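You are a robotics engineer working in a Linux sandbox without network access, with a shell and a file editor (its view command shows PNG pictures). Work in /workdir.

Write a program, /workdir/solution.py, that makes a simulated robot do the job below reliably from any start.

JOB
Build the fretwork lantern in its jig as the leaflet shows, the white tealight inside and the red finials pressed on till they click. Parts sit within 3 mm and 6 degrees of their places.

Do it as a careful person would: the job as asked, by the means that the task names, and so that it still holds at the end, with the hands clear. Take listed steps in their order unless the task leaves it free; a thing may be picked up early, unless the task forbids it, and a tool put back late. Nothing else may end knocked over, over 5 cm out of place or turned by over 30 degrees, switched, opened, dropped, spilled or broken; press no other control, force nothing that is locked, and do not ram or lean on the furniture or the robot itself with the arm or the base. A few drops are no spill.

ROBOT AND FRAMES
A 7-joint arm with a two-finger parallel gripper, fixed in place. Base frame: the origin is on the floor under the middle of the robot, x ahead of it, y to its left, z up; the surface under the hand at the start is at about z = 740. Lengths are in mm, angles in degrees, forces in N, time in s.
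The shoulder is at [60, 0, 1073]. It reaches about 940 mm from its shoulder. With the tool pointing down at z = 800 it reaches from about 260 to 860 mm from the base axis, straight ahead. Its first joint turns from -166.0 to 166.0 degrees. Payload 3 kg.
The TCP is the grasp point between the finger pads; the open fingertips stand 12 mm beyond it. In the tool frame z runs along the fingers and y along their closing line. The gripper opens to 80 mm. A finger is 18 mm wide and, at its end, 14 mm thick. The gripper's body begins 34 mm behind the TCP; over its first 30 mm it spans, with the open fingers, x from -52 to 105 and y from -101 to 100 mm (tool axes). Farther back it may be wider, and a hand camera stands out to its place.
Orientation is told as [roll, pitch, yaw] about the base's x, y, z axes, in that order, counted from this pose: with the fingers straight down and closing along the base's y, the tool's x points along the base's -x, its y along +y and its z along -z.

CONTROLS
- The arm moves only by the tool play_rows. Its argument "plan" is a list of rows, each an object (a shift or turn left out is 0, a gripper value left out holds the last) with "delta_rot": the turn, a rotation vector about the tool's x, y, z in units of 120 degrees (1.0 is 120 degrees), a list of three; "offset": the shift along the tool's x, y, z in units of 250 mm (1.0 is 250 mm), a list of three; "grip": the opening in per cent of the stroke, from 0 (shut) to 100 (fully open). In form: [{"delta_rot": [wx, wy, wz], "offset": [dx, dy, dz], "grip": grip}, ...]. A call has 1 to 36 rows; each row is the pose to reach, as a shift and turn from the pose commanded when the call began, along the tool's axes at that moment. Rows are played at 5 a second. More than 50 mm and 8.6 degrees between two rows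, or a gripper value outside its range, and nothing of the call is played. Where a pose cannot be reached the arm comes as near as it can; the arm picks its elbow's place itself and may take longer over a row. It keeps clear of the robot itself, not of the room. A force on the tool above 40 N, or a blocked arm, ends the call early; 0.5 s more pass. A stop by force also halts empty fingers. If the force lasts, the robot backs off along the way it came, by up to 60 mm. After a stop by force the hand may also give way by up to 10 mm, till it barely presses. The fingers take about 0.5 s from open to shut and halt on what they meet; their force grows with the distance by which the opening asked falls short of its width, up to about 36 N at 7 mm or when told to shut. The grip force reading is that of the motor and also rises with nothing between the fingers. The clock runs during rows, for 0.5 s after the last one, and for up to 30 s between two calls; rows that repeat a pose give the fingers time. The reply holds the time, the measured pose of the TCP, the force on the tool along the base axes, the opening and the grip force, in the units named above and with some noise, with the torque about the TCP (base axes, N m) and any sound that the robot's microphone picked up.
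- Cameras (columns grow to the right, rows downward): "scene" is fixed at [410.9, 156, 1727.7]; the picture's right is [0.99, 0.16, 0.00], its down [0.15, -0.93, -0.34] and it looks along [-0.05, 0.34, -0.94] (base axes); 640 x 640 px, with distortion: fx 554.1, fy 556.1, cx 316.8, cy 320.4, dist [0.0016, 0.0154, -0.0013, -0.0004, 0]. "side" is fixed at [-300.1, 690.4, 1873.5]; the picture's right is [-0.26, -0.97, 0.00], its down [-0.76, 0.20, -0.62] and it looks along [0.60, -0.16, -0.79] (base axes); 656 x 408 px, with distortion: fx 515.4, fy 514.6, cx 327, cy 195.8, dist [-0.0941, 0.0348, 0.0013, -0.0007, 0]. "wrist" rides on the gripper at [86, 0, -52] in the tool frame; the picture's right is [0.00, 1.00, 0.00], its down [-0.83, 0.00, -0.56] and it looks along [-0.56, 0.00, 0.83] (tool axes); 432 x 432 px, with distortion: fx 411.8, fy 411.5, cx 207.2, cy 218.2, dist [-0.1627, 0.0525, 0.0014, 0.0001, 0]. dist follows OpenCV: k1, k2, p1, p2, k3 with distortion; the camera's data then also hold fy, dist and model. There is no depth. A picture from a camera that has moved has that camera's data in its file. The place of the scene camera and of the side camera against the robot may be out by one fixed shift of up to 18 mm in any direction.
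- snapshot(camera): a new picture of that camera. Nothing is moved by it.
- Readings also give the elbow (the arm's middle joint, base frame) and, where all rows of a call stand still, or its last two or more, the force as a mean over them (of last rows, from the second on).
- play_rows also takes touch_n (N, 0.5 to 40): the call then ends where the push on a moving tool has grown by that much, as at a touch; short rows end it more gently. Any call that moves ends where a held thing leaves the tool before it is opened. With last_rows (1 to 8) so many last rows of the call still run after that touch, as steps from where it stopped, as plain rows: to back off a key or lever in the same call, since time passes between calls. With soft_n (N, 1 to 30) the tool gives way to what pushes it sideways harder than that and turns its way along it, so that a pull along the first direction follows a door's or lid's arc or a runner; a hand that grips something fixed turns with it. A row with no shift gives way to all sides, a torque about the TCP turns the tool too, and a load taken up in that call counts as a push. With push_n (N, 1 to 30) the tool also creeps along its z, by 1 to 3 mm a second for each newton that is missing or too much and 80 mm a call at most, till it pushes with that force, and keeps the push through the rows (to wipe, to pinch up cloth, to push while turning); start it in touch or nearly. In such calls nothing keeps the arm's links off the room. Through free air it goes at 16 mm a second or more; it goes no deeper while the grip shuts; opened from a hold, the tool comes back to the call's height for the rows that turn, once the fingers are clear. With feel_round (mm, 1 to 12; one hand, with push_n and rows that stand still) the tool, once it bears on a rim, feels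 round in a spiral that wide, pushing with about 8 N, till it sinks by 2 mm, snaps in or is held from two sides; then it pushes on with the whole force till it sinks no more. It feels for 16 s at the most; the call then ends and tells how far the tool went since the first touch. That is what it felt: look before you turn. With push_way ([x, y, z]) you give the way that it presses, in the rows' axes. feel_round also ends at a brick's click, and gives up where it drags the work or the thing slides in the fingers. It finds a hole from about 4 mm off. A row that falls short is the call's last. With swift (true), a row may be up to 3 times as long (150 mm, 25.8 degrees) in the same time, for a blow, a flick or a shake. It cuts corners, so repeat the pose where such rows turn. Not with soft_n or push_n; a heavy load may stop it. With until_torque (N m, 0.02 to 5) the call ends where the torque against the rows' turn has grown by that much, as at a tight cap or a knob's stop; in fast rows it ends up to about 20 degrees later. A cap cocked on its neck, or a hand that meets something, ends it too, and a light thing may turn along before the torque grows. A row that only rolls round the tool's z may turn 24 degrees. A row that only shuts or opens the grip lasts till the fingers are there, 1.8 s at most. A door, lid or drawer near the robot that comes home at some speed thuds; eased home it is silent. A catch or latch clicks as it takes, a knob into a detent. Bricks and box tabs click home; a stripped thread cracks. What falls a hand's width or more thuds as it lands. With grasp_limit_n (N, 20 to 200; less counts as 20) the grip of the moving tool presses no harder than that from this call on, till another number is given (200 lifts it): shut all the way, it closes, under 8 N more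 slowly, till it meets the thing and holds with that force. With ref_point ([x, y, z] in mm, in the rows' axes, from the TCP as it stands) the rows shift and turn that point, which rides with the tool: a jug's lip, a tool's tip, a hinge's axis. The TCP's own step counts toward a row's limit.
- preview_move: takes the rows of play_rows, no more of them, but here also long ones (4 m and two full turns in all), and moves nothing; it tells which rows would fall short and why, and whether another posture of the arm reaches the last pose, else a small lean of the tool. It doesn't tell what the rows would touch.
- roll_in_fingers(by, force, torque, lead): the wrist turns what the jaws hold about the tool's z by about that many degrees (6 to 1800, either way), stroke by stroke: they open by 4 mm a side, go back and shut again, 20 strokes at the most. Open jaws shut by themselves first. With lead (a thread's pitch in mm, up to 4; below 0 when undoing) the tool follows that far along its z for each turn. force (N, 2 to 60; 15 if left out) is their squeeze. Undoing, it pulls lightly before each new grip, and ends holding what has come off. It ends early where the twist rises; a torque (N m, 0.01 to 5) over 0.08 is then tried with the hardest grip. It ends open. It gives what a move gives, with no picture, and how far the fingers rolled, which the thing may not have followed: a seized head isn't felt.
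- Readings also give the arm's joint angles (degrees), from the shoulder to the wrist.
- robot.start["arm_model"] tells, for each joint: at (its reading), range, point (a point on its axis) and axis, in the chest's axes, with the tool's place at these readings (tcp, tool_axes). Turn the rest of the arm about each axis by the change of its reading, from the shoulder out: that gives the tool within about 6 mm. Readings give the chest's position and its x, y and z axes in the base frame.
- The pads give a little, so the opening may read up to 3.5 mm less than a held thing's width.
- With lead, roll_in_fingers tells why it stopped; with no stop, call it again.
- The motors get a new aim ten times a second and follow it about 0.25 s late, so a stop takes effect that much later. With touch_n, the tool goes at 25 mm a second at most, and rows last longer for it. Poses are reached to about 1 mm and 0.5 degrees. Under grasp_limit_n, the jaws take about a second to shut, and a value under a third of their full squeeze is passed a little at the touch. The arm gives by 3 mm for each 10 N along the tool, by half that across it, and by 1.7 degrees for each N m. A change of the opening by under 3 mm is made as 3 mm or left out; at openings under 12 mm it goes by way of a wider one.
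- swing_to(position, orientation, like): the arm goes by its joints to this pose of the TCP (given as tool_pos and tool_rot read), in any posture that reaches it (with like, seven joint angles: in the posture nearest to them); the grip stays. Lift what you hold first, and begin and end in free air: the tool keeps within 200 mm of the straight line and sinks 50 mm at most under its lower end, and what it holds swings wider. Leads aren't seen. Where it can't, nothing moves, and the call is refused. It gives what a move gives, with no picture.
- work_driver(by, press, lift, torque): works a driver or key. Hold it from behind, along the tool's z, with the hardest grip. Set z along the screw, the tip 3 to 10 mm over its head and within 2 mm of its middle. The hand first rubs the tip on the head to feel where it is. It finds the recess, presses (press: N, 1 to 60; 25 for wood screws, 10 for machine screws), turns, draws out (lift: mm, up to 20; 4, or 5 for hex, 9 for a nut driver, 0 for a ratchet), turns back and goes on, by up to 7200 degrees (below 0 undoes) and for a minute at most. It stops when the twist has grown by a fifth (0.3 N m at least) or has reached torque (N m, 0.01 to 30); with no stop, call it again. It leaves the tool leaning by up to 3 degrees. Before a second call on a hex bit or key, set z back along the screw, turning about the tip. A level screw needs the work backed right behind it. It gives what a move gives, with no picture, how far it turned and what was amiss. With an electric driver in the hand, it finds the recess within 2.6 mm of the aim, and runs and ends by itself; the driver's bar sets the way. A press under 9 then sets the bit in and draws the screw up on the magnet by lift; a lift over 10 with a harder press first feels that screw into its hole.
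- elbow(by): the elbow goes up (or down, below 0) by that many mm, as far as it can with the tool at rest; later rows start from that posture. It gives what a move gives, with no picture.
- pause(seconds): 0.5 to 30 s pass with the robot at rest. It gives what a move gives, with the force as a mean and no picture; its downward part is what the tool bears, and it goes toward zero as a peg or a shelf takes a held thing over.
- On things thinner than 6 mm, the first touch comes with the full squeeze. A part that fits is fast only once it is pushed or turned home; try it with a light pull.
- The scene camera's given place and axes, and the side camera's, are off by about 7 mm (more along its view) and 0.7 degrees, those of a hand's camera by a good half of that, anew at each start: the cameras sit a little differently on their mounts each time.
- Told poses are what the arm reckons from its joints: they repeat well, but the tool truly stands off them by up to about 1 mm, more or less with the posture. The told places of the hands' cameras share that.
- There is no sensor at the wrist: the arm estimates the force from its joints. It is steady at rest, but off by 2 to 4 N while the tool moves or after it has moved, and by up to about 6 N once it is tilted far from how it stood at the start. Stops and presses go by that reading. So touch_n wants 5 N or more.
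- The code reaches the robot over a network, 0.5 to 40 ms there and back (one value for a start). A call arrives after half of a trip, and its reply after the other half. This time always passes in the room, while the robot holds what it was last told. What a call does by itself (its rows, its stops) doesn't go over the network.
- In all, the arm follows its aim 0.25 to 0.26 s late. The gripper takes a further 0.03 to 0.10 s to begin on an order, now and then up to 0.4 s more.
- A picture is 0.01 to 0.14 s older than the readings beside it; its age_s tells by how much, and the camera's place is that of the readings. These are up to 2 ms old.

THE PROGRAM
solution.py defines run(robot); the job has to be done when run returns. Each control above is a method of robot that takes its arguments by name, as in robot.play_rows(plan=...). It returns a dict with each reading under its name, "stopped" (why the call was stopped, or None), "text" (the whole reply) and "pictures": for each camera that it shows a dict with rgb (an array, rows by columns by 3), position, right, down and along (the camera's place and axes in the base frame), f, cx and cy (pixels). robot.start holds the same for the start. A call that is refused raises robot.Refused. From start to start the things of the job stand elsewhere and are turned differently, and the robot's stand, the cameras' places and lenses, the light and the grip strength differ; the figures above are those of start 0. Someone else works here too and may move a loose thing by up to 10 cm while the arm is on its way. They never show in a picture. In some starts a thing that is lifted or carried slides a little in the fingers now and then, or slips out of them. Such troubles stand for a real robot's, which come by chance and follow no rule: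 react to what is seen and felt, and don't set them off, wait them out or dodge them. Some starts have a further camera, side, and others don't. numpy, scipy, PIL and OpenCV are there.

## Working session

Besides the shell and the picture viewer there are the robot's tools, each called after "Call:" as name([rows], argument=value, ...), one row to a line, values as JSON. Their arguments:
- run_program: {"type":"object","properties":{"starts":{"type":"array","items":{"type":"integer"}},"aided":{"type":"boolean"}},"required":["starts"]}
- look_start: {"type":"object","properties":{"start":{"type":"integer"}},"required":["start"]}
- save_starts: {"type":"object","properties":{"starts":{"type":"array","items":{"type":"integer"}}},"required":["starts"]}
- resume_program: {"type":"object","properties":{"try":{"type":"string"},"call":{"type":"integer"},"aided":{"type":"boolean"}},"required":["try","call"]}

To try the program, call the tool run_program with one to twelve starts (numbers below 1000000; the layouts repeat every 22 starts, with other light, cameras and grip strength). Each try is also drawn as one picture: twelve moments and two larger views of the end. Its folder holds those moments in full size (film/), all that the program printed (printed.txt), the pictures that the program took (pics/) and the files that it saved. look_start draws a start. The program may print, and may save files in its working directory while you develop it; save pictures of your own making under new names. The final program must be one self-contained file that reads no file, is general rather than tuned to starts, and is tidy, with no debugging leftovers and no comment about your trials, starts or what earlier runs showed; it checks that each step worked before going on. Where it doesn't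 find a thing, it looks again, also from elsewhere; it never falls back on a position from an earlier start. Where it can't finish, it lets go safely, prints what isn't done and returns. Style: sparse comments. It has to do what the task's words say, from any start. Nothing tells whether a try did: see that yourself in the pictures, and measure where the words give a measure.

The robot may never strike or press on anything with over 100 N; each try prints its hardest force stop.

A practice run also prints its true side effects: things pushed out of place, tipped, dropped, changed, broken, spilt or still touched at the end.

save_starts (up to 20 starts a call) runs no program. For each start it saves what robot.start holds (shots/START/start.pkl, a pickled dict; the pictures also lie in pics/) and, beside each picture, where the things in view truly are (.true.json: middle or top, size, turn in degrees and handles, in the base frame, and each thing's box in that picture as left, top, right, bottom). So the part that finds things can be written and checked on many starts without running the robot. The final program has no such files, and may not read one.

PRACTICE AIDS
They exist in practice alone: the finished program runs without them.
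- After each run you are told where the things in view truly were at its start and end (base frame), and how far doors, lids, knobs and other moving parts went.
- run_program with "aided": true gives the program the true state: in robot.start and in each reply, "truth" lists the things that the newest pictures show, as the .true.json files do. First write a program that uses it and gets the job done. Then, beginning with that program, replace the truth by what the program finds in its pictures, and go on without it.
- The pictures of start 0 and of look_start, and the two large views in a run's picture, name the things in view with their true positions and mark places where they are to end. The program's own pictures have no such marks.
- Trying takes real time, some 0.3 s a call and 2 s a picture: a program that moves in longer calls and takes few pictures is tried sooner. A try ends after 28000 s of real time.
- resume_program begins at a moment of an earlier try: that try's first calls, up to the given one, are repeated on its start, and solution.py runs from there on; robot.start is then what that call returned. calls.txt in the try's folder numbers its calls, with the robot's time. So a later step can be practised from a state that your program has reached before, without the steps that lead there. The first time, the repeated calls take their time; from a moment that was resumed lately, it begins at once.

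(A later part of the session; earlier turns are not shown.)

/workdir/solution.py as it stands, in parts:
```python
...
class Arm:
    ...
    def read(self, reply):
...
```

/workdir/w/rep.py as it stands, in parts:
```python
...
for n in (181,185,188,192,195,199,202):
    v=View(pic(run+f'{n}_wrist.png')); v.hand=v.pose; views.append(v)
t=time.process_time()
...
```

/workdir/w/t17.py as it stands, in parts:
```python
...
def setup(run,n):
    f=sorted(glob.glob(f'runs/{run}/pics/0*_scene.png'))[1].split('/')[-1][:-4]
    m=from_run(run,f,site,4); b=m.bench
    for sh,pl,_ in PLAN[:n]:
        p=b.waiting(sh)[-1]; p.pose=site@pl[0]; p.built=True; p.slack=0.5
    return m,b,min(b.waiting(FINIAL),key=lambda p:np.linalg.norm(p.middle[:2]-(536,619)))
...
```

View /workdir/w/m.png

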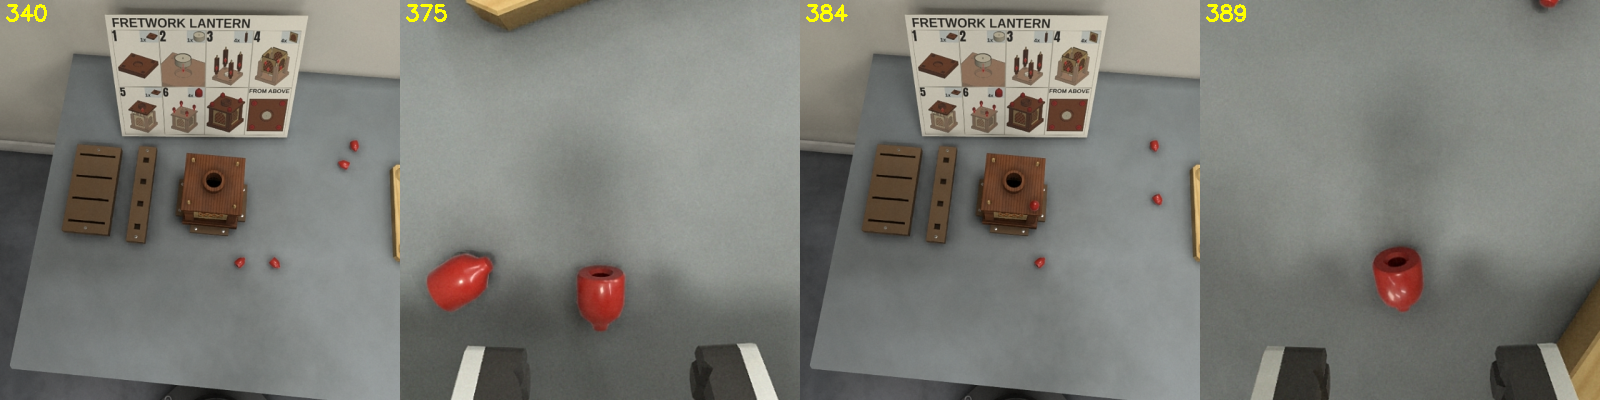

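```bash
cd /workdir && cat > w/lint.py <<'EOF'
import ast,re,collections
src=open('/workdir/solution.py').read(); T=ast.parse(src)
words=collections.Counter(re.findall(r'[A-Za-z_]\w*',src))
for n in ast.walk(T):
    if isinstance(n,(ast.FunctionDef,ast.ClassDef)) and words[n.name]<2 and not n.name.startswith('__'): print('unused def',n.name)
    if isinstance(n,ast.FunctionDef):
        st={x.id for x in ast.walk(n) if isinstance(x,ast.Name) and isinstance(x.ctx,ast.Store)}|{a.arg for a in n.args.args}
        ld={x.id for x in ast.walk(n) if isinstance(x,ast.Name) and isinstance(x.ctx,ast.Load)}
        for v in st-ld-{'_','self','cls'}: print('unused local',n.name,v)
for n in T.body:
    if isinstance(n,ast.Assign):
        for x in ast.walk(n):
            if isinstance(x,ast.Name) and isinstance(x.ctx,ast.Store) and words[x.id]<2: print('unused global',x.id)
attrs={x.attr for x in ast.walk(T) if isinstance(x,ast.Attribute) and isinstance(x.ctx,ast.Store)}-{x.attr for x in ast.walk(T) if isinstance(x,ast.Attribute) and isinstance(x.ctx,ast.Load)}
print('attrs never read',attrs); print('max line',max(map(len,src.split('\n'))))
EOF
python3 w/lint.py; grep -n "#" solution.py | grep -v "# -----"; grep -n "open(\|print(\|truth\|pickle\|sys\." solution.py; cat src/20_view.py
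```

```text
unused def run
unused local __radd__ zero
attrs never read {'force'}
max line 151
489:# The site's frame lies on the table under the jig's middle, with y toward the racks.
917:            # Where the hand can rise no further, the shoulder lifts the whole arm.
1269:                # A touch above where the place begins tells how far the part has slid.
1546:            # It may come free once its neighbours have left the rack.
1557:# The parts in the leaflet's order, each with the poses on the base in which it may end, and how deep it enters.
1700:        print(f"Stopped: {trouble}. Not built in: {', '.join(shape.name for shape, *_ in PLAN[builder.progress:])}.")


# ---------------------------------------------------------------- pictures

class View:
    """A picture with its lens and the camera's pose."""

    def __init__(self, picture, pose=None):
        self.rgb = np.asarray(picture["rgb"])
        self.smooth = cv2.GaussianBlur(self.rgb.astype(np.float32), (0, 0), 0.6)
        axes = np.array([picture["right"], picture["down"], picture["along"]]).T
        self.pose = pose or Pose(picture["position"], Rotation.from_matrix(axes).as_matrix())
        self.focal = vec(picture["f"], picture.get("fy", picture["f"]))
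        self.centre = vec(picture["cx"], picture["cy"])
        self.dist = np.array(picture.get("dist", np.zeros(5)), float)
        self.hidden = np.zeros(self.rgb.shape[:2], np.uint8)
        self.hand, self.evidence = None, {}
        self.depth = np.full(self.hidden.shape, np.inf)

    def project(self, points, pose=None):
        pose = pose or self.pose
        c = (np.asarray(points, float) - pose.p) @ pose.R
        depth = np.maximum(c[..., 2], 1e-3)
        x, y = np.clip(c[..., 0] / depth, -1.2, 1.2), np.clip(c[..., 1] / depth, -1.2, 1.2)
        k1, k2, p1, p2, k3 = self.dist
        r = x * x + y * y
        g = 1 + r * (k1 + r * (k2 + r * k3))
        bent = [x * g + 2 * p1 * x * y + p2 * (r + 2 * x * x), y * g + p1 * (r + 2 * y * y) + 2 * p2 * x * y]
        return np.stack(bent, -1) * self.focal + self.centre

    def rays(self, pixels):
        flat = (np.asarray(pixels, float).reshape(-1, 1, 2) - self.centre) / self.focal
        flat = cv2.undistortPoints(flat, np.eye(3), self.dist)[:, 0]
        return np.c_[flat, np.ones(len(flat))] @ self.pose.R.T

    def on_level(self, pixels, z):
        rays = self.rays(pixels)
        return self.pose.p + rays * ((z - self.pose.p[2]) / rays[:, 2])[:, None]

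    def sample(self, pixels, image=None):
        uv = np.asarray(pixels, np.float32)
        image = self.smooth if image is None else image
        flat = uv.reshape(-1, uv.shape[-2], 2)
        out = cv2.remap(image, flat[..., 0], flat[..., 1], cv2.INTER_LINEAR, borderMode=cv2.BORDER_REPLICATE)
        return out.reshape(uv.shape[:-1] + image.shape[2:])

    def nearest(self, pixels, image):
        at = np.clip(np.rint(pixels), 0, np.array(image.shape[1::-1]) - 1).astype(int)
        return image[at[..., 1], at[..., 0]]

    def sees(self, pixels, border=3):
        inside = ((pixels >= border) & (pixels < np.array(self.rgb.shape[1::-1]) - border)).all(-1)
        return inside & (self.nearest(pixels, self.hidden) == 0)

    def block(self, boxes):
        """Notes for each pixel how far ahead the nearest of the boxes is."""
        rays = self.rays(np.indices(self.depth.shape)[::-1].reshape(2, -1).T)
        ways, depth = unit(rays), self.depth.reshape(-1)
        for box in boxes:
            toward, size = box.pose.p - self.pose.p, box.half @ box.half
            near = np.flatnonzero((ways @ toward) ** 2 > toward @ toward - size)
            ends = (np.outer((-1, 1), box.half) + toward @ box.pose.R)[..., None] / (rays[near] @ box.pose.R).T
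            enter, leave = ends.min(0).max(0), ends.max(0).min(0)
            depth[near] = np.minimum(depth[near], np.where((enter > 0) & (enter < leave), enter, np.inf))

    def unblocked(self, points, pixels):
        return (points - self.pose.p) @ self.pose.R[:, 2] < self.nearest(pixels, self.depth) + 5

    def cover(self, points, mask=None, grow=2):
        """Marks the convex hull of the points in the mask, by default as hidden."""
        mask = self.hidden if mask is None else mask
        hull = cv2.convexHull(np.rint(self.project(points)).astype(np.int32))
        cv2.fillConvexPoly(mask, hull, 1)
        if grow:
            cv2.polylines(mask, [hull], True, 1, 2 * grow + 1)
        return mask


class Edges:
    """Points on a thing's outline: place, direction, way out, and the change of colour on the way out."""

    def __init__(self, at, along, out, change):
        self.at = np.array(at, float).reshape(-1, 3)
        self.along, self.out, self.change = (
            np.broadcast_to(np.asarray(a, float), self.at.shape) for a in (along, out, change))

    def __len__(self):
        return len(self.at)

    def __add__(self, other):
        return Edges(*(np.vstack(pair) for pair in zip(self.parts(), other.parts())))

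    def __radd__(self, zero):
        return self

    def __getitem__(self, pick):
        return Edges(*(a[pick] for a in self.parts()))

    def parts(self):
        return self.at, self.along, self.out, self.change

    def placed(self, pose):
        return Edges(pose(self.at), self.along @ pose.R.T, self.out @ pose.R.T, self.change)

    def facing(self, eye):
        """The sine by which each edge's outer side looks at the eye."""
        return (unit(eye - self.at) * self.out).sum(1)


def line(a, b, out, change, step=2.5):
    a, b = np.asarray(a, float), np.asarray(b, float)
    return Edges(np.linspace(a, b, max(2, int(np.linalg.norm(b - a) / step) + 1)), unit(b - a), out, change)


def circle(centre, radius, change, count=24):
    a = np.linspace(0, 2 * np.pi, count, endpoint=False)
    out = np.c_[np.cos(a), np.sin(a), 0 * a]
    return Edges(np.asarray(centre, float) + radius * out, np.cross(Z, out), out, change)


def oblong(centre, half_x, half_y, change, step=2.5, trim=1.5):
    centre = np.asarray(centre, float)
    return sum(line(centre + s * a * u - (b - trim) * v, centre + s * a * u + (b - trim) * v, s * u, change, step)
               for a, u, b, v in ((half_x, X, half_y, Y), (half_y, Y, half_x, X)) for s in (1, -1))


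def corners(low, high):
    return np.array([[x, y, z] for x in (low[0], high[0]) for y in (low[1], high[1]) for z in (low[2], high[2])], float)


def normals(view, edges):
    uv = view.project(edges.at)
    t = view.project(edges.at + 0.2 * edges.along) - uv
    n = np.c_[-t[:, 1], t[:, 0]] / (np.linalg.norm(t, axis=1, keepdims=True) + 1e-9)
    side = ((view.project(edges.at + 0.2 * edges.out) - uv) * n).sum(1)
    return uv, n * np.where(side < 0, -1, 1)[:, None]


def contrast(step, change):
    """How strongly a colour step is of the expected kind; no expectation takes any step."""
    size = np.linalg.norm(change, axis=-1)
    return np.where(size > 0, (step * change).sum(-1) / (size + 1e-9), 0.6 * np.linalg.norm(step, axis=-1))


def trace(view, edges, reach):
    """Looks across each edge for the step in colour. Gives pixels, normals, found and in view."""
    uv, n = normals(view, edges)
    s = np.arange(-reach - 1.5, reach + 1.6, 0.25)
    profile = view.sample(uv[:, None] + n[:, None] * s[:, None])
    step, s = contrast(profile[:, 4:] - profile[:, :-4], edges.change[:, None]), s[2:-2]
    best = (step * (1 - 0.4 * (s / (reach + 1)) ** 2)).argmax(1)
    peak = step[np.arange(len(best)), best]
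    weight = np.clip(step - 0.6 * peak[:, None], 0, None) * (np.abs(s - s[best][:, None]) < 1.6)
    offset = (weight * s).sum(1) / (weight.sum(1) + 1e-9)
    found = uv + n * offset[:, None]
    seen = view.sees(uv) & view.unblocked(edges.at, uv)
    return found, n, seen & view.sees(found) & (peak > 2.5) & (np.abs(offset) < reach), seen


def response(view, edges, shifts, gap=2.0):
    """For each shift of the edges, how well the picture bears them out (to 1)."""
    uv, n = view.project(edges.at + shifts[:, None]), gap * normals(view, edges)[1]
    step = contrast(view.sample(uv + n) - view.sample(uv - n), edges.change)
    return (np.clip(step / 20, -0.5, 1) * view.sees(uv)).mean(1)


def grid(frame, reach, step):
    """Shifts in the frame's plane."""
    span = step * np.arange(-np.ceil(reach / step), np.ceil(reach / step) + 1)
    return (span[:, None, None] * frame.R[:, 0] + span[:, None] * frame.R[:, 1]).reshape(-1, 3)


def fit(sights, place, spread, reaches=(5, 3, 2, 1.5), start=None):
    """Fits the pose place(x) to (view, edges) pairs; spread is how far each of x is expected to go.

    Gives x and the share of the edges in view that agree with it.
    """
    spread = np.asarray(spread, float)
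    x = np.zeros(len(spread)) if start is None else np.array(start, float)
    for reach in reaches:
        traced = [(view, edges.at, *trace(view, edges.placed(place(x)), reach)) for view, edges in sights]

        def misses(x):
            pose = place(x)
            return np.concatenate([((view.project(pose(at[ok])) - found[ok]) * n[ok]).sum(1)
                                   for view, at, found, n, ok, _ in traced])

        soft = max(0.4, reach / 5)
        x = least_squares(lambda x: np.r_[soften(misses(x), soft), x / spread], x, method="lm", max_nfev=200).x
    in_view = sum(seen.sum() for *_, seen in traced)
    return x, (np.abs(misses(x)) < 1.0).sum() / max(in_view, 8)


def soften(miss, scale):
    """Residuals whose squares add up to a Cauchy loss."""
    return np.sign(miss) * scale * np.sqrt(np.log1p((miss / scale) ** 2))


def lathe(*profile):
    """Points round the z axis for (radius, height) pairs."""
    return np.vstack([circle([0, 0, z], r, 0, 48).at for r, z in profile])


def silhouette(pieces, eye, change, step=2.0):
    """The outline of convex pieces, each given by its points, as seen from the eye."""
    ahead = unit(np.vstack(pieces).mean(0) - eye)
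    across = np.linalg.svd(ahead[None])[2][1:]

    def flat(points):
        return (500 * ((points - eye) @ across.T) / ((points - eye) @ ahead)[:, None]).astype(np.float32)

    rims = [piece[cv2.convexHull(flat(piece), returnPoints=False)[:, 0]] for piece in pieces]
    outline = []
    for rim in rims:
        sides = np.roll(rim, -1, 0) - rim
        ends = np.cumsum(np.linalg.norm(np.cross(sides, ahead), axis=1))
        marks = np.arange(step / 2, ends[-1], step)
        i = np.searchsorted(ends, marks)
        at = rim[i] + sides[i] * (1 - (ends[i] - marks) / np.diff(ends, prepend=0)[i])[:, None]
        out = unit(np.cross(sides[i], at - eye))
        out *= np.sign(((at - rim.mean(0)) * out).sum(1))[:, None]
        free = np.ones(len(at), bool)
        for other in (flat(other) for other in rims if other is not rim):
            free &= [cv2.pointPolygonTest(other, uv.tolist(), True) < -0.5 for uv in flat(at)]
        outline.append(Edges(at, np.cross(out, unit(at - eye)), out, change)[free])
    return sum(outline)


def refine(views, shape, pose, frame, spread, reaches=(5, 3, 2, 1.5)):
    """Fits a shape's pose; spread is its expected shift and turn in the frame. Gives the share that agrees, and the pose."""
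    def place(x):
        return frame.nudged(x) @ frame.inv() @ pose

    x = np.zeros(6)
    for stage in (reaches[:2], reaches[2:]):
        x, share = fit([(view, shape.edges(view, place(x))) for view in views], place, spread, stage, x)
    return share, place(x)


def locate(view, shape, guesses, frame, reach, spread):
    """Searches the frame's plane round each guess, and refines the best."""
    pixel = np.linalg.norm(frame.p - view.pose.p) / view.focal[0]
    gap = np.clip(reach / pixel / 10, 1.5, 4)
    shifts, found = grid(frame, reach, gap * pixel), []
    for guess in guesses:
        score = response(view, shape.edges(view, guess).placed(guess), shifts, gap)
        score -= 0.05 * np.linalg.norm(shifts, axis=1) / reach
        found.append((score.max(), guess, shifts[score.argmax()]))
    found.sort(key=lambda item: -item[0])
    return best(refine([view], shape, guess + shift, frame + shift, spread) for _, guess, shift in found[:3])
```

Call:
run_program(starts=[134,137,138,139,140,141,142,143,145,151,166,158])

```text
start 134: the program ran to its end; ended at 646 s after 430 calls; force stops 0; side effects: none; picture: runs/041_start134/film.png
truly, at the start (base frame, mm): white tealight middle [711.0, -270.0, 748.0], turned 115.0 degrees; lantern roof middle [517.0, -303.0, 755.0], turned 109.0 degrees; grooved post middle [581.0, 60.0, 815.0], turned -90.0 degrees; fretwork panel middle [581.0, 180.0, 794.0], turned -90.0 degrees; grooved post middle [637.0, 60.0, 815.0], turned 0.0 degrees; fretwork panel middle [637.0, 180.0, 794.0], turned -90.0 degrees; grooved post middle [693.0, 60.0, 815.0], turned 0.0 degrees; fretwork panel middle [693.0, 180.0, 794.0], turned -90.0 degrees; grooved post middle [749.0, 60.0, 815.0], turned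 -90.0 degrees; fretwork panel middle [749.0, 180.0, 794.0], turned -90.0 degrees; red finial middle [558.0, -35.0, 750.0], turned -146.0 degrees; red finial middle [760.0, -366.0, 750.0], turned 37.0 degrees; red finial middle [569.0, -442.0, 750.0], turned 141.0 degrees; red finial middle [744.0, -429.0, 750.0], turned -165.0 degrees; lantern base middle [665.0, -110.0, 751.0], turned -90.0 degrees
truly, at the end (base frame, mm): white tealight middle [665.0, -109.0, 763.0], turned 117.0 degrees; lantern roof middle [665.0, -109.0, 877.0], turned 90.0 degrees; grooved post middle [617.0, -62.0, 815.0], turned -90.0 degrees; fretwork panel middle [666.0, -62.0, 812.0], turned -180.0 degrees; grooved post middle [713.0, -61.0, 814.0], turned -179.0 degrees; fretwork panel middle [617.0, -109.0, 812.0], turned -90.0 degrees; grooved post middle [618.0, -158.0, 814.0], turned 1.0 degrees; fretwork panel middle [713.0, -109.0, 812.0], turned -90.0 degrees; grooved post middle [714.0, -157.0, 815.0], turned 92.0 degrees; fretwork panel middle [666.0, -158.0, 812.0], turned -180.0 degrees; red finial middle [618.0, -158.0, 885.0], turned 61.0 degrees; red finial middle [617.0, -62.0, 885.0], turned 126.0 degrees; red finial middle [713.0, -61.0, 885.0], turned 102.0 degrees; red finial middle [714.0, -157.0, 885.0], turned -90.0 degrees

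start 137: the program ran to its end; ended at 727 s after 480 calls; force stops 0; side effects: none; picture: runs/041_start137/film.png
truly, at the start (base frame, mm): white tealight middle [699.0, -334.0, 748.0], turned -98.0 degrees; lantern roof middle [512.0, 23.0, 755.0], turned 29.0 degrees; grooved post middle [631.0, 160.0, 815.0], turned -90.0 degrees; fretwork panel middle [631.0, 280.0, 794.0], turned -90.0 degrees; grooved post middle [687.0, 160.0, 815.0], turned 0.0 degrees; fretwork panel middle [687.0, 280.0, 794.0], turned -90.0 degrees; grooved post middle [743.0, 160.0, 815.0], turned 0.0 degrees; fretwork panel middle [743.0, 280.0, 794.0], turned -90.0 degrees; grooved post middle [799.0, 160.0, 815.0], turned -90.0 degrees; fretwork panel middle [799.0, 280.0, 794.0], turned -90.0 degrees; red finial middle [804.0, -240.0, 750.0], turned 24.0 degrees; red finial middle [822.0, 103.0, 750.0], turned 177.0 degrees; red finial middle [690.0, -110.0, 750.0], turned -10.0 degrees; red finial middle [889.0, -278.0, 750.0], turned -57.0 degrees; lantern base middle [715.0, -10.0, 751.0], turned -90.0 degrees
truly, at the end (base frame, mm): white tealight middle [715.0, -10.0, 763.0], turned -74.0 degrees; lantern roof middle [715.0, -10.0, 877.0], turned 0.0 degrees; grooved post middle [668.0, 38.0, 815.0], turned -91.0 degrees; fretwork panel middle [716.0, 38.0, 812.0], turned 180.0 degrees; grooved post middle [763.0, 38.0, 814.0], turned 180.0 degrees; fretwork panel middle [667.0, -10.0, 812.0], turned -90.0 degrees; grooved post middle [667.0, -58.0, 814.0], turned 0.0 degrees; fretwork panel middle [763.0, -10.0, 812.0], turned -90.0 degrees; grooved post middle [763.0, -58.0, 815.0], turned 90.0 degrees; fretwork panel middle [715.0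, -58.0, 812.0], turned 180.0 degrees; red finial middle [668.0, 38.0, 885.0], turned 106.0 degrees; red finial middle [763.0, -58.0, 885.0], turned -68.0 degrees; red finial middle [667.0, -58.0, 885.0], turned 144.0 degrees; red finial middle [763.0, 38.0, 885.0], turned 89.0 degrees

start 138: the program ran to its end; ended at 611 s after 429 calls; force stops 0; side effects: none; picture: runs/041_start138/film.png
truly, at the start (base frame, mm): white tealight middle [888.0, -290.0, 748.0], turned -87.0 degrees; lantern roof middle [535.0, -259.0, 755.0], turned -57.0 degrees; grooved post middle [581.0, 210.0, 815.0], turned -90.0 degrees; fretwork panel middle [581.0, 330.0, 794.0], turned -90.0 degrees; grooved post middle [637.0, 210.0, 815.0], turned 0.0 degrees; fretwork panel middle [637.0, 330.0, 794.0], turned -90.0 degrees; grooved post middle [693.0, 210.0, 815.0], turned 0.0 degrees; fretwork panel middle [693.0, 330.0, 794.0], turned -90.0 degrees; grooved post middle [749.0, 210.0, 815.0], turned -90.0 degrees; fretwork panel middle [749.0, 330.0, 794.0], turned -90.0 degrees; red finial middle [763.0, -104.0, 750.0], turned -139.0 degrees; red finial middle [658.0, -95.0, 750.0], turned -161.0 degrees; red finial middle [721.0, -276.0, 750.0], turned 145.0 degrees; red finial middle [606.0, -75.0, 750.0], turned 91.0 degrees; lantern base middle [665.0, 40.0, 751.0], turned -90.0 degrees
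truly, at the end (base frame, mm): white tealight middle [666.0, 40.0, 763.0], turned 101.0 degrees; lantern roof middle [665.0, 40.0, 877.0], turned 0.0 degrees; grooved post middle [617.0, 88.0, 814.0], turned -90.0 degrees; fretwork panel middle [666.0, 89.0, 812.0], turned 180.0 degrees; grooved post middle [713.0, 88.0, 814.0], turned 179.0 degrees; fretwork panel middle [617.0, 40.0, 812.0], turned -90.0 degrees; grooved post middle [617.0, -8.0, 814.0], turned 0.0 degrees; fretwork panel middle [713.0, 39.0, 812.0], turned -90.0 degrees; grooved post middle [713.0, -8.0, 814.0], turned 90.0 degrees; fretwork panel middle [666.0, -8.0, 812.0], turned 180.0 degrees; red finial middle [617.0, -8.0, 885.0], turned -74.0 degrees; red finial middle [617.0, 88.0, 885.0], turned 98.0 degrees; red finial middle [713.0, -8.0, 885.0], turned -89.0 degrees; red finial middle [713.0, 88.0, 885.0], turned -120.0 degrees

start 139: the program ran to its end; ended at 705 s after 470 calls; force stops 0; side effects: none; picture: runs/041_start139/film.png
truly, at the start (base frame, mm): white tealight middle [702.0, -378.0, 748.0], turned 68.0 degrees; lantern roof middle [430.0, -162.0, 755.0], turned 3.0 degrees; grooved post middle [581.0, 110.0, 815.0], turned -90.0 degrees; fretwork panel middle [581.0, 230.0, 794.0], turned -90.0 degrees; grooved post middle [637.0, 110.0, 815.0], turned 0.0 degrees; fretwork panel middle [637.0, 230.0, 794.0], turned -90.0 degrees; grooved post middle [693.0, 110.0, 815.0], turned 0.0 degrees; fretwork panel middle [693.0, 230.0, 794.0], turned -90.0 degrees; grooved post middle [749.0, 110.0, 815.0], turned -90.0 degrees; fretwork panel middle [749.0, 230.0, 794.0], turned -90.0 degrees; red finial middle [655.0, -224.0, 750.0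], turned 65.0 degrees; red finial middle [790.0, 52.0, 750.0], turned 34.0 degrees; red finial middle [539.0, -426.0, 750.0], turned 59.0 degrees; red finial middle [773.0, -141.0, 750.0], turned -12.0 degrees; lantern base middle [665.0, -60.0, 751.0], turned -90.0 degrees
truly, at the end (base frame, mm): white tealight middle [666.0, -61.0, 763.0], turned 98.0 degrees; lantern roof middle [665.0, -61.0, 877.0], turned 0.0 degrees; grooved post middle [618.0, -13.0, 815.0], turned -90.0 degrees; fretwork panel middle [666.0, -12.0, 812.0], turned 180.0 degrees; grooved post middle [713.0, -13.0, 814.0], turned 180.0 degrees; fretwork panel middle [618.0, -60.0, 812.0], turned -90.0 degrees; grooved post middle [618.0, -109.0, 814.0], turned 0.0 degrees; fretwork panel middle [713.0, -60.0, 812.0], turned -90.0 degrees; grooved post middle [713.0, -109.0, 815.0], turned 90.0 degrees; fretwork panel middle [665.0, -108.0, 812.0], turned -180.0 degrees; red finial middle [618.0, -13.0, 885.0], turned 177.0 degrees; red finial middle [713.0, -108.0, 885.0], turned 133.0 degrees; red finial middle [713.0, -13.0, 885.0], turned 112.0 degrees; red finial middle [618.0, -109.0, 885.0], turned -107.0 degrees

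start 140: the program ran to its end; ended at 657 s after 461 calls; force stops 0; side effects: none; picture: runs/041_start140/film.png
truly, at the start (base frame, mm): white tealight middle [901.0, -232.0, 748.0], turned 4.0 degrees; lantern roof middle [621.0, -167.0, 755.0], turned -87.0 degrees; grooved post middle [581.0, 210.0, 815.0], turned -90.0 degrees; fretwork panel middle [581.0, 330.0, 794.0], turned -90.0 degrees; grooved post middle [637.0, 210.0, 815.0], turned 0.0 degrees; fretwork panel middle [637.0, 330.0, 794.0], turned -90.0 degrees; grooved post middle [693.0, 210.0, 815.0], turned 0.0 degrees; fretwork panel middle [693.0, 330.0, 794.0], turned -90.0 degrees; grooved post middle [749.0, 210.0, 815.0], turned -90.0 degrees; fretwork panel middle [749.0, 330.0, 794.0], turned -90.0 degrees; red finial middle [752.0, -181.0, 750.0], turned -21.0 degrees; red finial middle [501.0, 48.0, 750.0], turned -92.0 degrees; red finial middle [752.0, -287.0, 750.0], turned 175.0 degrees; red finial middle [525.0, -24.0, 750.0], turned 127.0 degrees; long pine arm middle [675.0, -420.0, 751.0], turned 0.0 degrees; short pine arm middle [675.0, -500.0, 751.0], turned 0.0 degrees
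truly, at the end (base frame, mm): white tealight middle [666.0, 40.0, 763.0], turned 178.0 degrees; lantern roof middle [665.0, 40.0, 877.0], turned -90.0 degrees; grooved post middle [617.0, 88.0, 814.0], turned -90.0 degrees; fretwork panel middle [666.0, 88.0, 812.0], turned 180.0 degrees; grooved post middle [713.0, 88.0, 814.0], turned 180.0 degrees; fretwork panel middle [617.0, 40.0, 812.0], turned -90.0 degrees; grooved post middle [617.0, -8.0, 814.0], turned 1.0 degrees; fretwork panel middle [713.0, 40.0, 812.0], turned -90.0 degrees; grooved post middle [713.0, -8.0, 814.0], turned 90.0 degrees; fretwork panel middle [665.0, -8.0, 812.0], turned 180.0 degrees; red finial middle [617.0, 88.0, 885.0], turned 136.0 degrees; red finial middle [713.0, 88.0, 885.0], turned 88.0 degrees; red finial middle [617.0, -8.0, 885.0], turned -88.0 degrees; red finial middle [713.0, -8.0, 885.0], turned -108.0 degrees

start 141: the program ran to its end; ended at 749 s after 511 calls; force stops 0; side effects: none; picture: runs/041_start141/film.png
truly, at the start (base frame, mm): white tealight middle [628.0, -410.0, 748.0], turned 151.0 degrees; lantern roof middle [636.0, -275.0, 755.0], turned -7.0 degrees; grooved post middle [581.0, 110.0, 815.0], turned -90.0 degrees; fretwork panel middle [581.0, 230.0, 794.0], turned -90.0 degrees; grooved post middle [637.0, 110.0, 815.0], turned 0.0 degrees; fretwork panel middle [637.0, 230.0, 794.0], turned -90.0 degrees; grooved post middle [693.0, 110.0, 815.0], turned 0.0 degrees; fretwork panel middle [693.0, 230.0, 794.0], turned -90.0 degrees; grooved post middle [749.0, 110.0, 815.0], turned -90.0 degrees; fretwork panel middle [749.0, 230.0, 794.0], turned -90.0 degrees; red finial middle [794.0, -320.0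, 750.0], turned 107.0 degrees; red finial middle [790.0, -14.0, 750.0], turned -8.0 degrees; red finial middle [746.0, -197.0, 750.0], turned -164.0 degrees; red finial middle [685.0, -396.0, 750.0], turned -16.0 degrees; lantern base middle [665.0, -60.0, 751.0], turned -90.0 degrees
truly, at the end (base frame, mm): white tealight middle [665.0, -60.0, 763.0], turned -165.0 degrees; lantern roof middle [665.0, -60.0, 877.0], turned 0.0 degrees; grooved post middle [618.0, -12.0, 815.0], turned -91.0 degrees; fretwork panel middle [666.0, -12.0, 812.0], turned 180.0 degrees; grooved post middle [714.0, -12.0, 814.0], turned 180.0 degrees; fretwork panel middle [617.0, -60.0, 812.0], turned -90.0 degrees; grooved post middle [617.0, -108.0, 814.0], turned 0.0 degrees; fretwork panel middle [713.0, -60.0, 812.0], turned -90.0 degrees; grooved post middle [713.0, -108.0, 815.0], turned 89.0 degrees; fretwork panel middle [665.0, -107.0, 812.0], turned 180.0 degrees; red finial middle [714.0, -12.0, 885.0], turned 89.0 degrees; red finial middle [617.0, -108.0, 885.0], turned 45.0 degrees; red finial middle [713.0, -108.0, 885.0], turned -107.0 degrees; red finial middle [618.0, -12.0, 885.0], turned 89.0 degrees

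start 142: the program ran to its end; ended at 681 s after 463 calls; force stops 0; side effects: none; picture: runs/041_start142/film.png
truly, at the start (base frame, mm): white tealight middle [782.0, -217.0, 748.0], turned 121.0 degrees; lantern roof middle [439.0, -166.0, 755.0], turned 178.0 degrees; grooved post middle [581.0, 110.0, 815.0], turned -90.0 degrees; fretwork panel middle [581.0, 230.0, 794.0], turned -90.0 degrees; grooved post middle [637.0, 110.0, 815.0], turned 0.0 degrees; fretwork panel middle [637.0, 230.0, 794.0], turned -90.0 degrees; grooved post middle [693.0, 110.0, 815.0], turned 0.0 degrees; fretwork panel middle [693.0, 230.0, 794.0], turned -90.0 degrees; grooved post middle [749.0, 110.0, 815.0], turned -90.0 degrees; fretwork panel middle [749.0, 230.0, 794.0], turned -90.0 degrees; red finial middle [604.0, -175.0, 750.0], turned 29.0 degrees; red finial middle [764.0, 45.0, 750.0], turned 178.0 degrees; red finial middle [563.0, -375.0, 750.0], turned 77.0 degrees; red finial middle [551.0, -211.0, 750.0], turned 137.0 degrees; lantern base middle [665.0, -60.0, 751.0], turned -90.0 degrees
truly, at the end (base frame, mm): white tealight middle [665.0, -61.0, 763.0], turned 125.0 degrees; lantern roof middle [665.0, -60.0, 877.0], turned 180.0 degrees; grooved post middle [618.0, -12.0, 815.0], turned -90.0 degrees; fretwork panel middle [666.0, -12.0, 812.0], turned 180.0 degrees; grooved post middle [714.0, -12.0, 814.0], turned 180.0 degrees; fretwork panel middle [617.0, -60.0, 812.0], turned -90.0 degrees; grooved post middle [617.0, -108.0, 814.0], turned 0.0 degrees; fretwork panel middle [714.0, -60.0, 812.0], turned -90.0 degrees; grooved post middle [713.0, -108.0, 815.0], turned 89.0 degrees; fretwork panel middle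 [666.0, -108.0, 812.0], turned 180.0 degrees; red finial middle [713.0, -108.0, 885.0], turned -118.0 degrees; red finial middle [714.0, -12.0, 885.0], turned 90.0 degrees; red finial middle [617.0, -108.0, 885.0], turned -86.0 degrees; red finial middle [618.0, -12.0, 885.0], turned 89.0 degrees

start 143: the program ran to its end; ended at 667 s after 458 calls; force stops 0; side effects: none; picture: runs/041_start143/film.png
truly, at the start (base frame, mm): white tealight middle [786.0, -40.0, 748.0], turned 177.0 degrees; lantern roof middle [535.0, -36.0, 755.0], turned 123.0 degrees; grooved post middle [581.0, 310.0, 815.0], turned -90.0 degrees; fretwork panel middle [581.0, 430.0, 794.0], turned -90.0 degrees; grooved post middle [637.0, 310.0, 815.0], turned 0.0 degrees; fretwork panel middle [637.0, 430.0, 794.0], turned -90.0 degrees; grooved post middle [693.0, 310.0, 815.0], turned 0.0 degrees; fretwork panel middle [693.0, 430.0, 794.0], turned -90.0 degrees; grooved post middle [749.0, 310.0, 815.0], turned -90.0 degrees; fretwork panel middle [749.0, 430.0, 794.0], turned -90.0 degrees; red finial middle [539.0, 236.0, 750.0], turned 150.0 degrees; red finial middle [698.0, -131.0, 750.0], turned 62.0 degrees; red finial middle [838.0, -239.0, 750.0], turned -148.0 degrees; red finial middle [714.0, -61.0, 750.0], turned -40.0 degrees; lantern base middle [665.0, 140.0, 751.0], turned -90.0 degrees
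truly, at the end (base frame, mm): white tealight middle [665.0, 140.0, 763.0], turned -175.0 degrees; lantern roof middle [665.0, 141.0, 877.0], turned -180.0 degrees; grooved post middle [617.0, 188.0, 814.0], turned -89.0 degrees; fretwork panel middle [665.0, 188.0, 812.0], turned -180.0 degrees; grooved post middle [713.0, 189.0, 814.0], turned -179.0 degrees; fretwork panel middle [617.0, 140.0, 812.0], turned -90.0 degrees; grooved post middle [617.0, 92.0, 814.0], turned 1.0 degrees; fretwork panel middle [713.0, 141.0, 812.0], turned -90.0 degrees; grooved post middle [713.0, 93.0, 814.0], turned 90.0 degrees; fretwork panel middle [666.0, 92.0, 812.0], turned 0.0 degrees; red finial middle [617.0, 92.0, 885.0], turned -105.0 degrees; red finial middle [713.0, 93.0, 885.0], turned -76.0 degrees; red finial middle [713.0, 189.0, 885.0], turned -29.0 degrees; red finial middle [617.0, 188.0, 885.0], turned -62.0 degrees

start 145: the program ran to its end; ended at 1122 s after 710 calls; force stops 0; side effects: none; picture: runs/041_start145/film.png
truly, at the start (base frame, mm): white tealight middle [752.0, -154.0, 748.0], turned 0.0 degrees; lantern roof middle [598.0, -181.0, 755.0], turned 126.0 degrees; grooved post middle [581.0, 210.0, 815.0], turned -90.0 degrees; fretwork panel middle [581.0, 330.0, 794.0], turned -90.0 degrees; grooved post middle [637.0, 210.0, 815.0], turned 0.0 degrees; fretwork panel middle [637.0, 330.0, 794.0], turned -90.0 degrees; grooved post middle [693.0, 210.0, 815.0], turned 0.0 degrees; fretwork panel middle [693.0, 330.0, 794.0], turned -90.0 degrees; grooved post middle [749.0, 210.0, 815.0], turned -90.0 degrees; fretwork panel middle [749.0, 330.0, 794.0], turned -90.0 degrees; red finial middle [564.0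, -52.0, 750.0], turned 136.0 degrees; red finial middle [724.0, -229.0, 750.0], turned 15.0 degrees; red finial middle [885.0, -173.0, 750.0], turned 146.0 degrees; red finial middle [786.0, -231.0, 750.0], turned -173.0 degrees
truly, at the end (base frame, mm): white tealight middle [666.0, 40.0, 763.0], turned 11.0 degrees; lantern roof middle [666.0, 40.0, 877.0], turned -180.0 degrees; grooved post middle [618.0, 88.0, 814.0], turned -90.0 degrees; fretwork panel middle [666.0, 89.0, 812.0], turned -180.0 degrees; grooved post middle [714.0, 88.0, 814.0], turned -180.0 degrees; fretwork panel middle [617.0, 40.0, 812.0], turned -90.0 degrees; grooved post middle [618.0, -8.0, 814.0], turned 0.0 degrees; fretwork panel middle [714.0, 40.0, 812.0], turned -90.0 degrees; grooved post middle [714.0, -8.0, 814.0], turned 90.0 degrees; fretwork panel middle [666.0, -9.0, 812.0], turned -180.0 degrees; red finial middle [618.0, 88.0, 885.0], turned 100.0 degrees; red finial middle [714.0, -8.0, 885.0], turned -71.0 degrees; red finial middle [618.0, -8.0, 885.0], turned -114.0 degrees; red finial middle [714.0, 88.0, 885.0], turned 101.0 degrees

start 151: the program ran to its end; ended at 699 s after 479 calls; force stops 0; side effects: none; picture: runs/041_start151/film.png
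truly, at the start (base frame, mm): white tealight middle [697.0, 468.0, 748.0], turned -148.0 degrees; lantern roof middle [396.0, 355.0, 755.0], turned 93.0 degrees; grooved post middle [298.0, 595.0, 815.0], turned -45.0 degrees; fretwork panel middle [213.0, 680.0, 794.0], turned -45.0 degrees; grooved post middle [337.0, 634.0, 815.0], turned 45.0 degrees; fretwork panel middle [252.0, 719.0, 794.0], turned -45.0 degrees; grooved post middle [377.0, 674.0, 815.0], turned 45.0 degrees; fretwork panel middle [292.0, 759.0, 794.0], turned -45.0 degrees; grooved post middle [416.0, 713.0, 815.0], turned -45.0 degrees; fretwork panel middle [332.0, 798.0, 794.0], turned -45.0 degrees; red finial middle [605.0, 484.0, 750.0], turned 174.0 degrees; red finial middle [488.0, 699.0, 750.0], turned 10.0 degrees; red finial middle [587.0, 577.0, 750.0], turned 93.0 degrees; red finial middle [586.0, 266.0, 750.0], turned -124.0 degrees; lantern base middle [477.0, 534.0, 751.0], turned -45.0 degrees
truly, at the end (base frame, mm): white tealight middle [477.0, 534.0, 763.0], turned -143.0 degrees; lantern roof middle [477.0, 534.0, 877.0], turned 135.0 degrees; grooved post middle [410.0, 534.0, 815.0], turned -45.0 degrees; fretwork panel middle [444.0, 568.0, 812.0], turned -135.0 degrees; grooved post middle [477.0, 602.0, 814.0], turned -135.0 degrees; fretwork panel middle [443.0, 500.0, 812.0], turned -45.0 degrees; grooved post middle [477.0, 466.0, 814.0], turned 45.0 degrees; fretwork panel middle [512.0, 568.0, 812.0], turned -45.0 degrees; grooved post middle [545.0, 534.0, 815.0], turned 135.0 degrees; fretwork panel middle [511.0, 500.0, 812.0], turned 45.0 degrees; red finial middle [410.0, 534.0, 885.0], turned -165.0 degrees; red finial middle [477.0, 602.0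, 885.0], turned -165.0 degrees; red finial middle [477.0, 466.0, 885.0], turned -28.0 degrees; red finial middle [545.0, 534.0, 885.0], turned -48.0 degrees

start 166: the program ran to its end; ended at 736 s after 505 calls; force stops 1, the hardest at 40 N; side effects: none; picture: runs/041_start166/film.png
truly, at the start (base frame, mm): white tealight middle [636.0, -343.0, 748.0], turned 43.0 degrees; lantern roof middle [489.0, -129.0, 755.0], turned 29.0 degrees; grooved post middle [581.0, 160.0, 815.0], turned -90.0 degrees; fretwork panel middle [581.0, 280.0, 794.0], turned -90.0 degrees; grooved post middle [637.0, 160.0, 815.0], turned 0.0 degrees; fretwork panel middle [637.0, 280.0, 794.0], turned -90.0 degrees; grooved post middle [693.0, 160.0, 815.0], turned 0.0 degrees; fretwork panel middle [693.0, 280.0, 794.0], turned -90.0 degrees; grooved post middle [749.0, 160.0, 815.0], turned -90.0 degrees; fretwork panel middle [749.0, 280.0, 794.0], turned -90.0 degrees; red finial middle [542.0, 31.0, 750.0], turned -147.0 degrees; red finial middle [753.0, -123.0, 750.0], turned 35.0 degrees; red finial middle [761.0, -239.0, 750.0], turned 140.0 degrees; red finial middle [897.0, -275.0, 750.0], turned -90.0 degrees; lantern base middle [665.0, -10.0, 751.0], turned -90.0 degrees
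truly, at the end (base frame, mm): white tealight middle [665.0, -10.0, 763.0], turned 75.0 degrees; lantern roof middle [665.0, -10.0, 877.0], turned 0.0 degrees; grooved post middle [617.0, 38.0, 815.0], turned -90.0 degrees; fretwork panel middle [665.0, 38.0, 812.0], turned 180.0 degrees; grooved post middle [713.0, 38.0, 814.0], turned -180.0 degrees; fretwork panel middle [617.0, -10.0, 812.0], turned -90.0 degrees; grooved post middle [617.0, -58.0, 814.0], turned 0.0 degrees; fretwork panel middle [713.0, -10.0, 812.0], turned -90.0 degrees; grooved post middle [713.0, -58.0, 815.0], turned 90.0 degrees; fretwork panel middle [665.0, -58.0, 812.0], turned -180.0 degrees; red finial middle [713.0, 38.0, 885.0], turned 84.0 degrees; red finial middle [713.0, -58.0, 885.0], turned -74.0 degrees; red finial middle [617.0, 37.0, 885.0], turned 90.0 degrees; red finial middle [617.0, -58.0, 885.0], turned -74.0 degrees

start 158: the program ran to its end; ended at 707 s after 459 calls; force stops 0; side effects: none; picture: runs/041_start158/film.png
truly, at the start (base frame, mm): white tealight middle [769.0, 214.0, 748.0], turned -75.0 degrees; lantern roof middle [495.0, 238.0, 755.0], turned 104.0 degrees; grooved post middle [368.0, 524.0, 815.0], turned -45.0 degrees; fretwork panel middle [284.0, 609.0, 794.0], turned -45.0 degrees; grooved post middle [408.0, 564.0, 815.0], turned 45.0 degrees; fretwork panel middle [323.0, 648.0, 794.0], turned -45.0 degrees; grooved post middle [448.0, 603.0, 815.0], turned 45.0 degrees; fretwork panel middle [363.0, 688.0, 794.0], turned -45.0 degrees; grooved post middle [487.0, 643.0, 815.0], turned -45.0 degrees; fretwork panel middle [402.0, 728.0, 794.0], turned -45.0 degrees; red finial middle [671.0,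 306.0, 750.0], turned -50.0 degrees; red finial middle [536.0, 619.0, 750.0], turned -150.0 degrees; red finial middle [713.0, 434.0, 750.0], turned -147.0 degrees; red finial middle [844.0, 280.0, 750.0], turned -110.0 degrees; lantern base middle [548.0, 463.0, 751.0], turned -45.0 degrees
truly, at the end (base frame, mm): white tealight middle [548.0, 464.0, 763.0], turned -34.0 degrees; lantern roof middle [548.0, 463.0, 877.0], turned 135.0 degrees; grooved post middle [480.0, 463.0, 815.0], turned -45.0 degrees; fretwork panel middle [514.0, 498.0, 812.0], turned -135.0 degrees; grooved post middle [548.0, 531.0, 814.0], turned -136.0 degrees; fretwork panel middle [514.0, 429.0, 812.0], turned -45.0 degrees; grooved post middle [548.0, 395.0, 814.0], turned 45.0 degrees; fretwork panel middle [582.0, 496.0, 812.0], turned -45.0 degrees; grooved post middle [616.0, 463.0, 815.0], turned 135.0 degrees; fretwork panel middle [582.0, 429.0, 812.0], turned -135.0 degrees; red finial middle [548.0, 395.0, 885.0], turned -32.0 degrees; red finial middle [616.0, 463.0, 885.0], turned -152.0 degrees; red finial middle [548.0, 531.0, 885.0], turned 165.0 degrees; red finial middle [480.0, 463.0, 885.0], turned -180.0 degrees
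```

```bash
cd /workdir; for d in runs/041_*; do echo "$d printed=$(wc -c < $d/printed.txt) $(ls $d/pics/*_scene.png | xargs -n1 basename | cut -d_ -f1 | tr '\n' ' ')"; done; grep -v "play_rows$\|swing_to$\|snapshot$" runs/041_start166/calls.txt | cut -c1-300; ls runs/041_start166/pics/*.png | xargs -n1 basename | sed 's/_wrist.png//; s/_scene.png/S/; s/_side.png/D/' | tr '\n' ' '; echo;  ls runs/041_start145/pics/*.png | xargs -n1 basename | sed 's/_wrist.png//; s/_scene.png/S/; s/_side.png/D/' | tr '\n' ' '; grep -n "self.force\|\.force" solution.py
```

```text
runs/041_start134 printed=0 000 004 068 097 112 115 208 304 329 
runs/041_start137 printed=0 000 004 069 099 135 255 358 383 
runs/041_start138 printed=0 000 006 070 102 195 294 319 390 
runs/041_start139 printed=0 000 004 068 101 161 248 345 369 
runs/041_start140 printed=0 000 006 070 106 203 301 328 
runs/041_start141 printed=0 000 004 068 103 223 321 347 362 365 
runs/041_start142 printed=0 000 004 068 096 192 291 316 
runs/041_start143 printed=0 000 004 068 097 192 292 316 357 412 
runs/041_start145 printed=0 000 004 068 098 149 177 192 219 310 425 510 586 613 
runs/041_start151 printed=0 000 004 064 096 135 138 249 353 380 
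runs/041_start158 printed=0 000 004 069 099 135 220 321 345 
runs/041_start166 printed=0 000 006 070 100 233 327 355 
000S 000D 000 006S 011 016 021 025 030 035 040 046 052 057 060 063 067 070S 076 085 095 100S 106 133 153 157 177 182 207 211 230 233S 237 257 262 278 284 302 307 323 327S 332 352 355S 360 371 386 391 409 414 431 440 454 458 477 486 502 506 522 532 550 
000S 000D 000 004S 009 014 019 023 028 033 038 044 050 055 058 061 065 068S 074 084 093 098S 104 126 149S 152 156 159 163 166 169 173 177S 181 192S 195 198 202 205 208 212 215 219S 223 244 249 269 273 290 294 310S 313 316 319 323 326 329 332 337 354 381 385 401 406 422 425S 429 446 451 467 473 490 496 510S 513 516 519 522 525 528 532 536 568 583 586S 591 610 613S 618 630 648 653 661 675 679 689 705 709 729 741 757 416:        self.force = np.array(reply["contact_force"], float)
```

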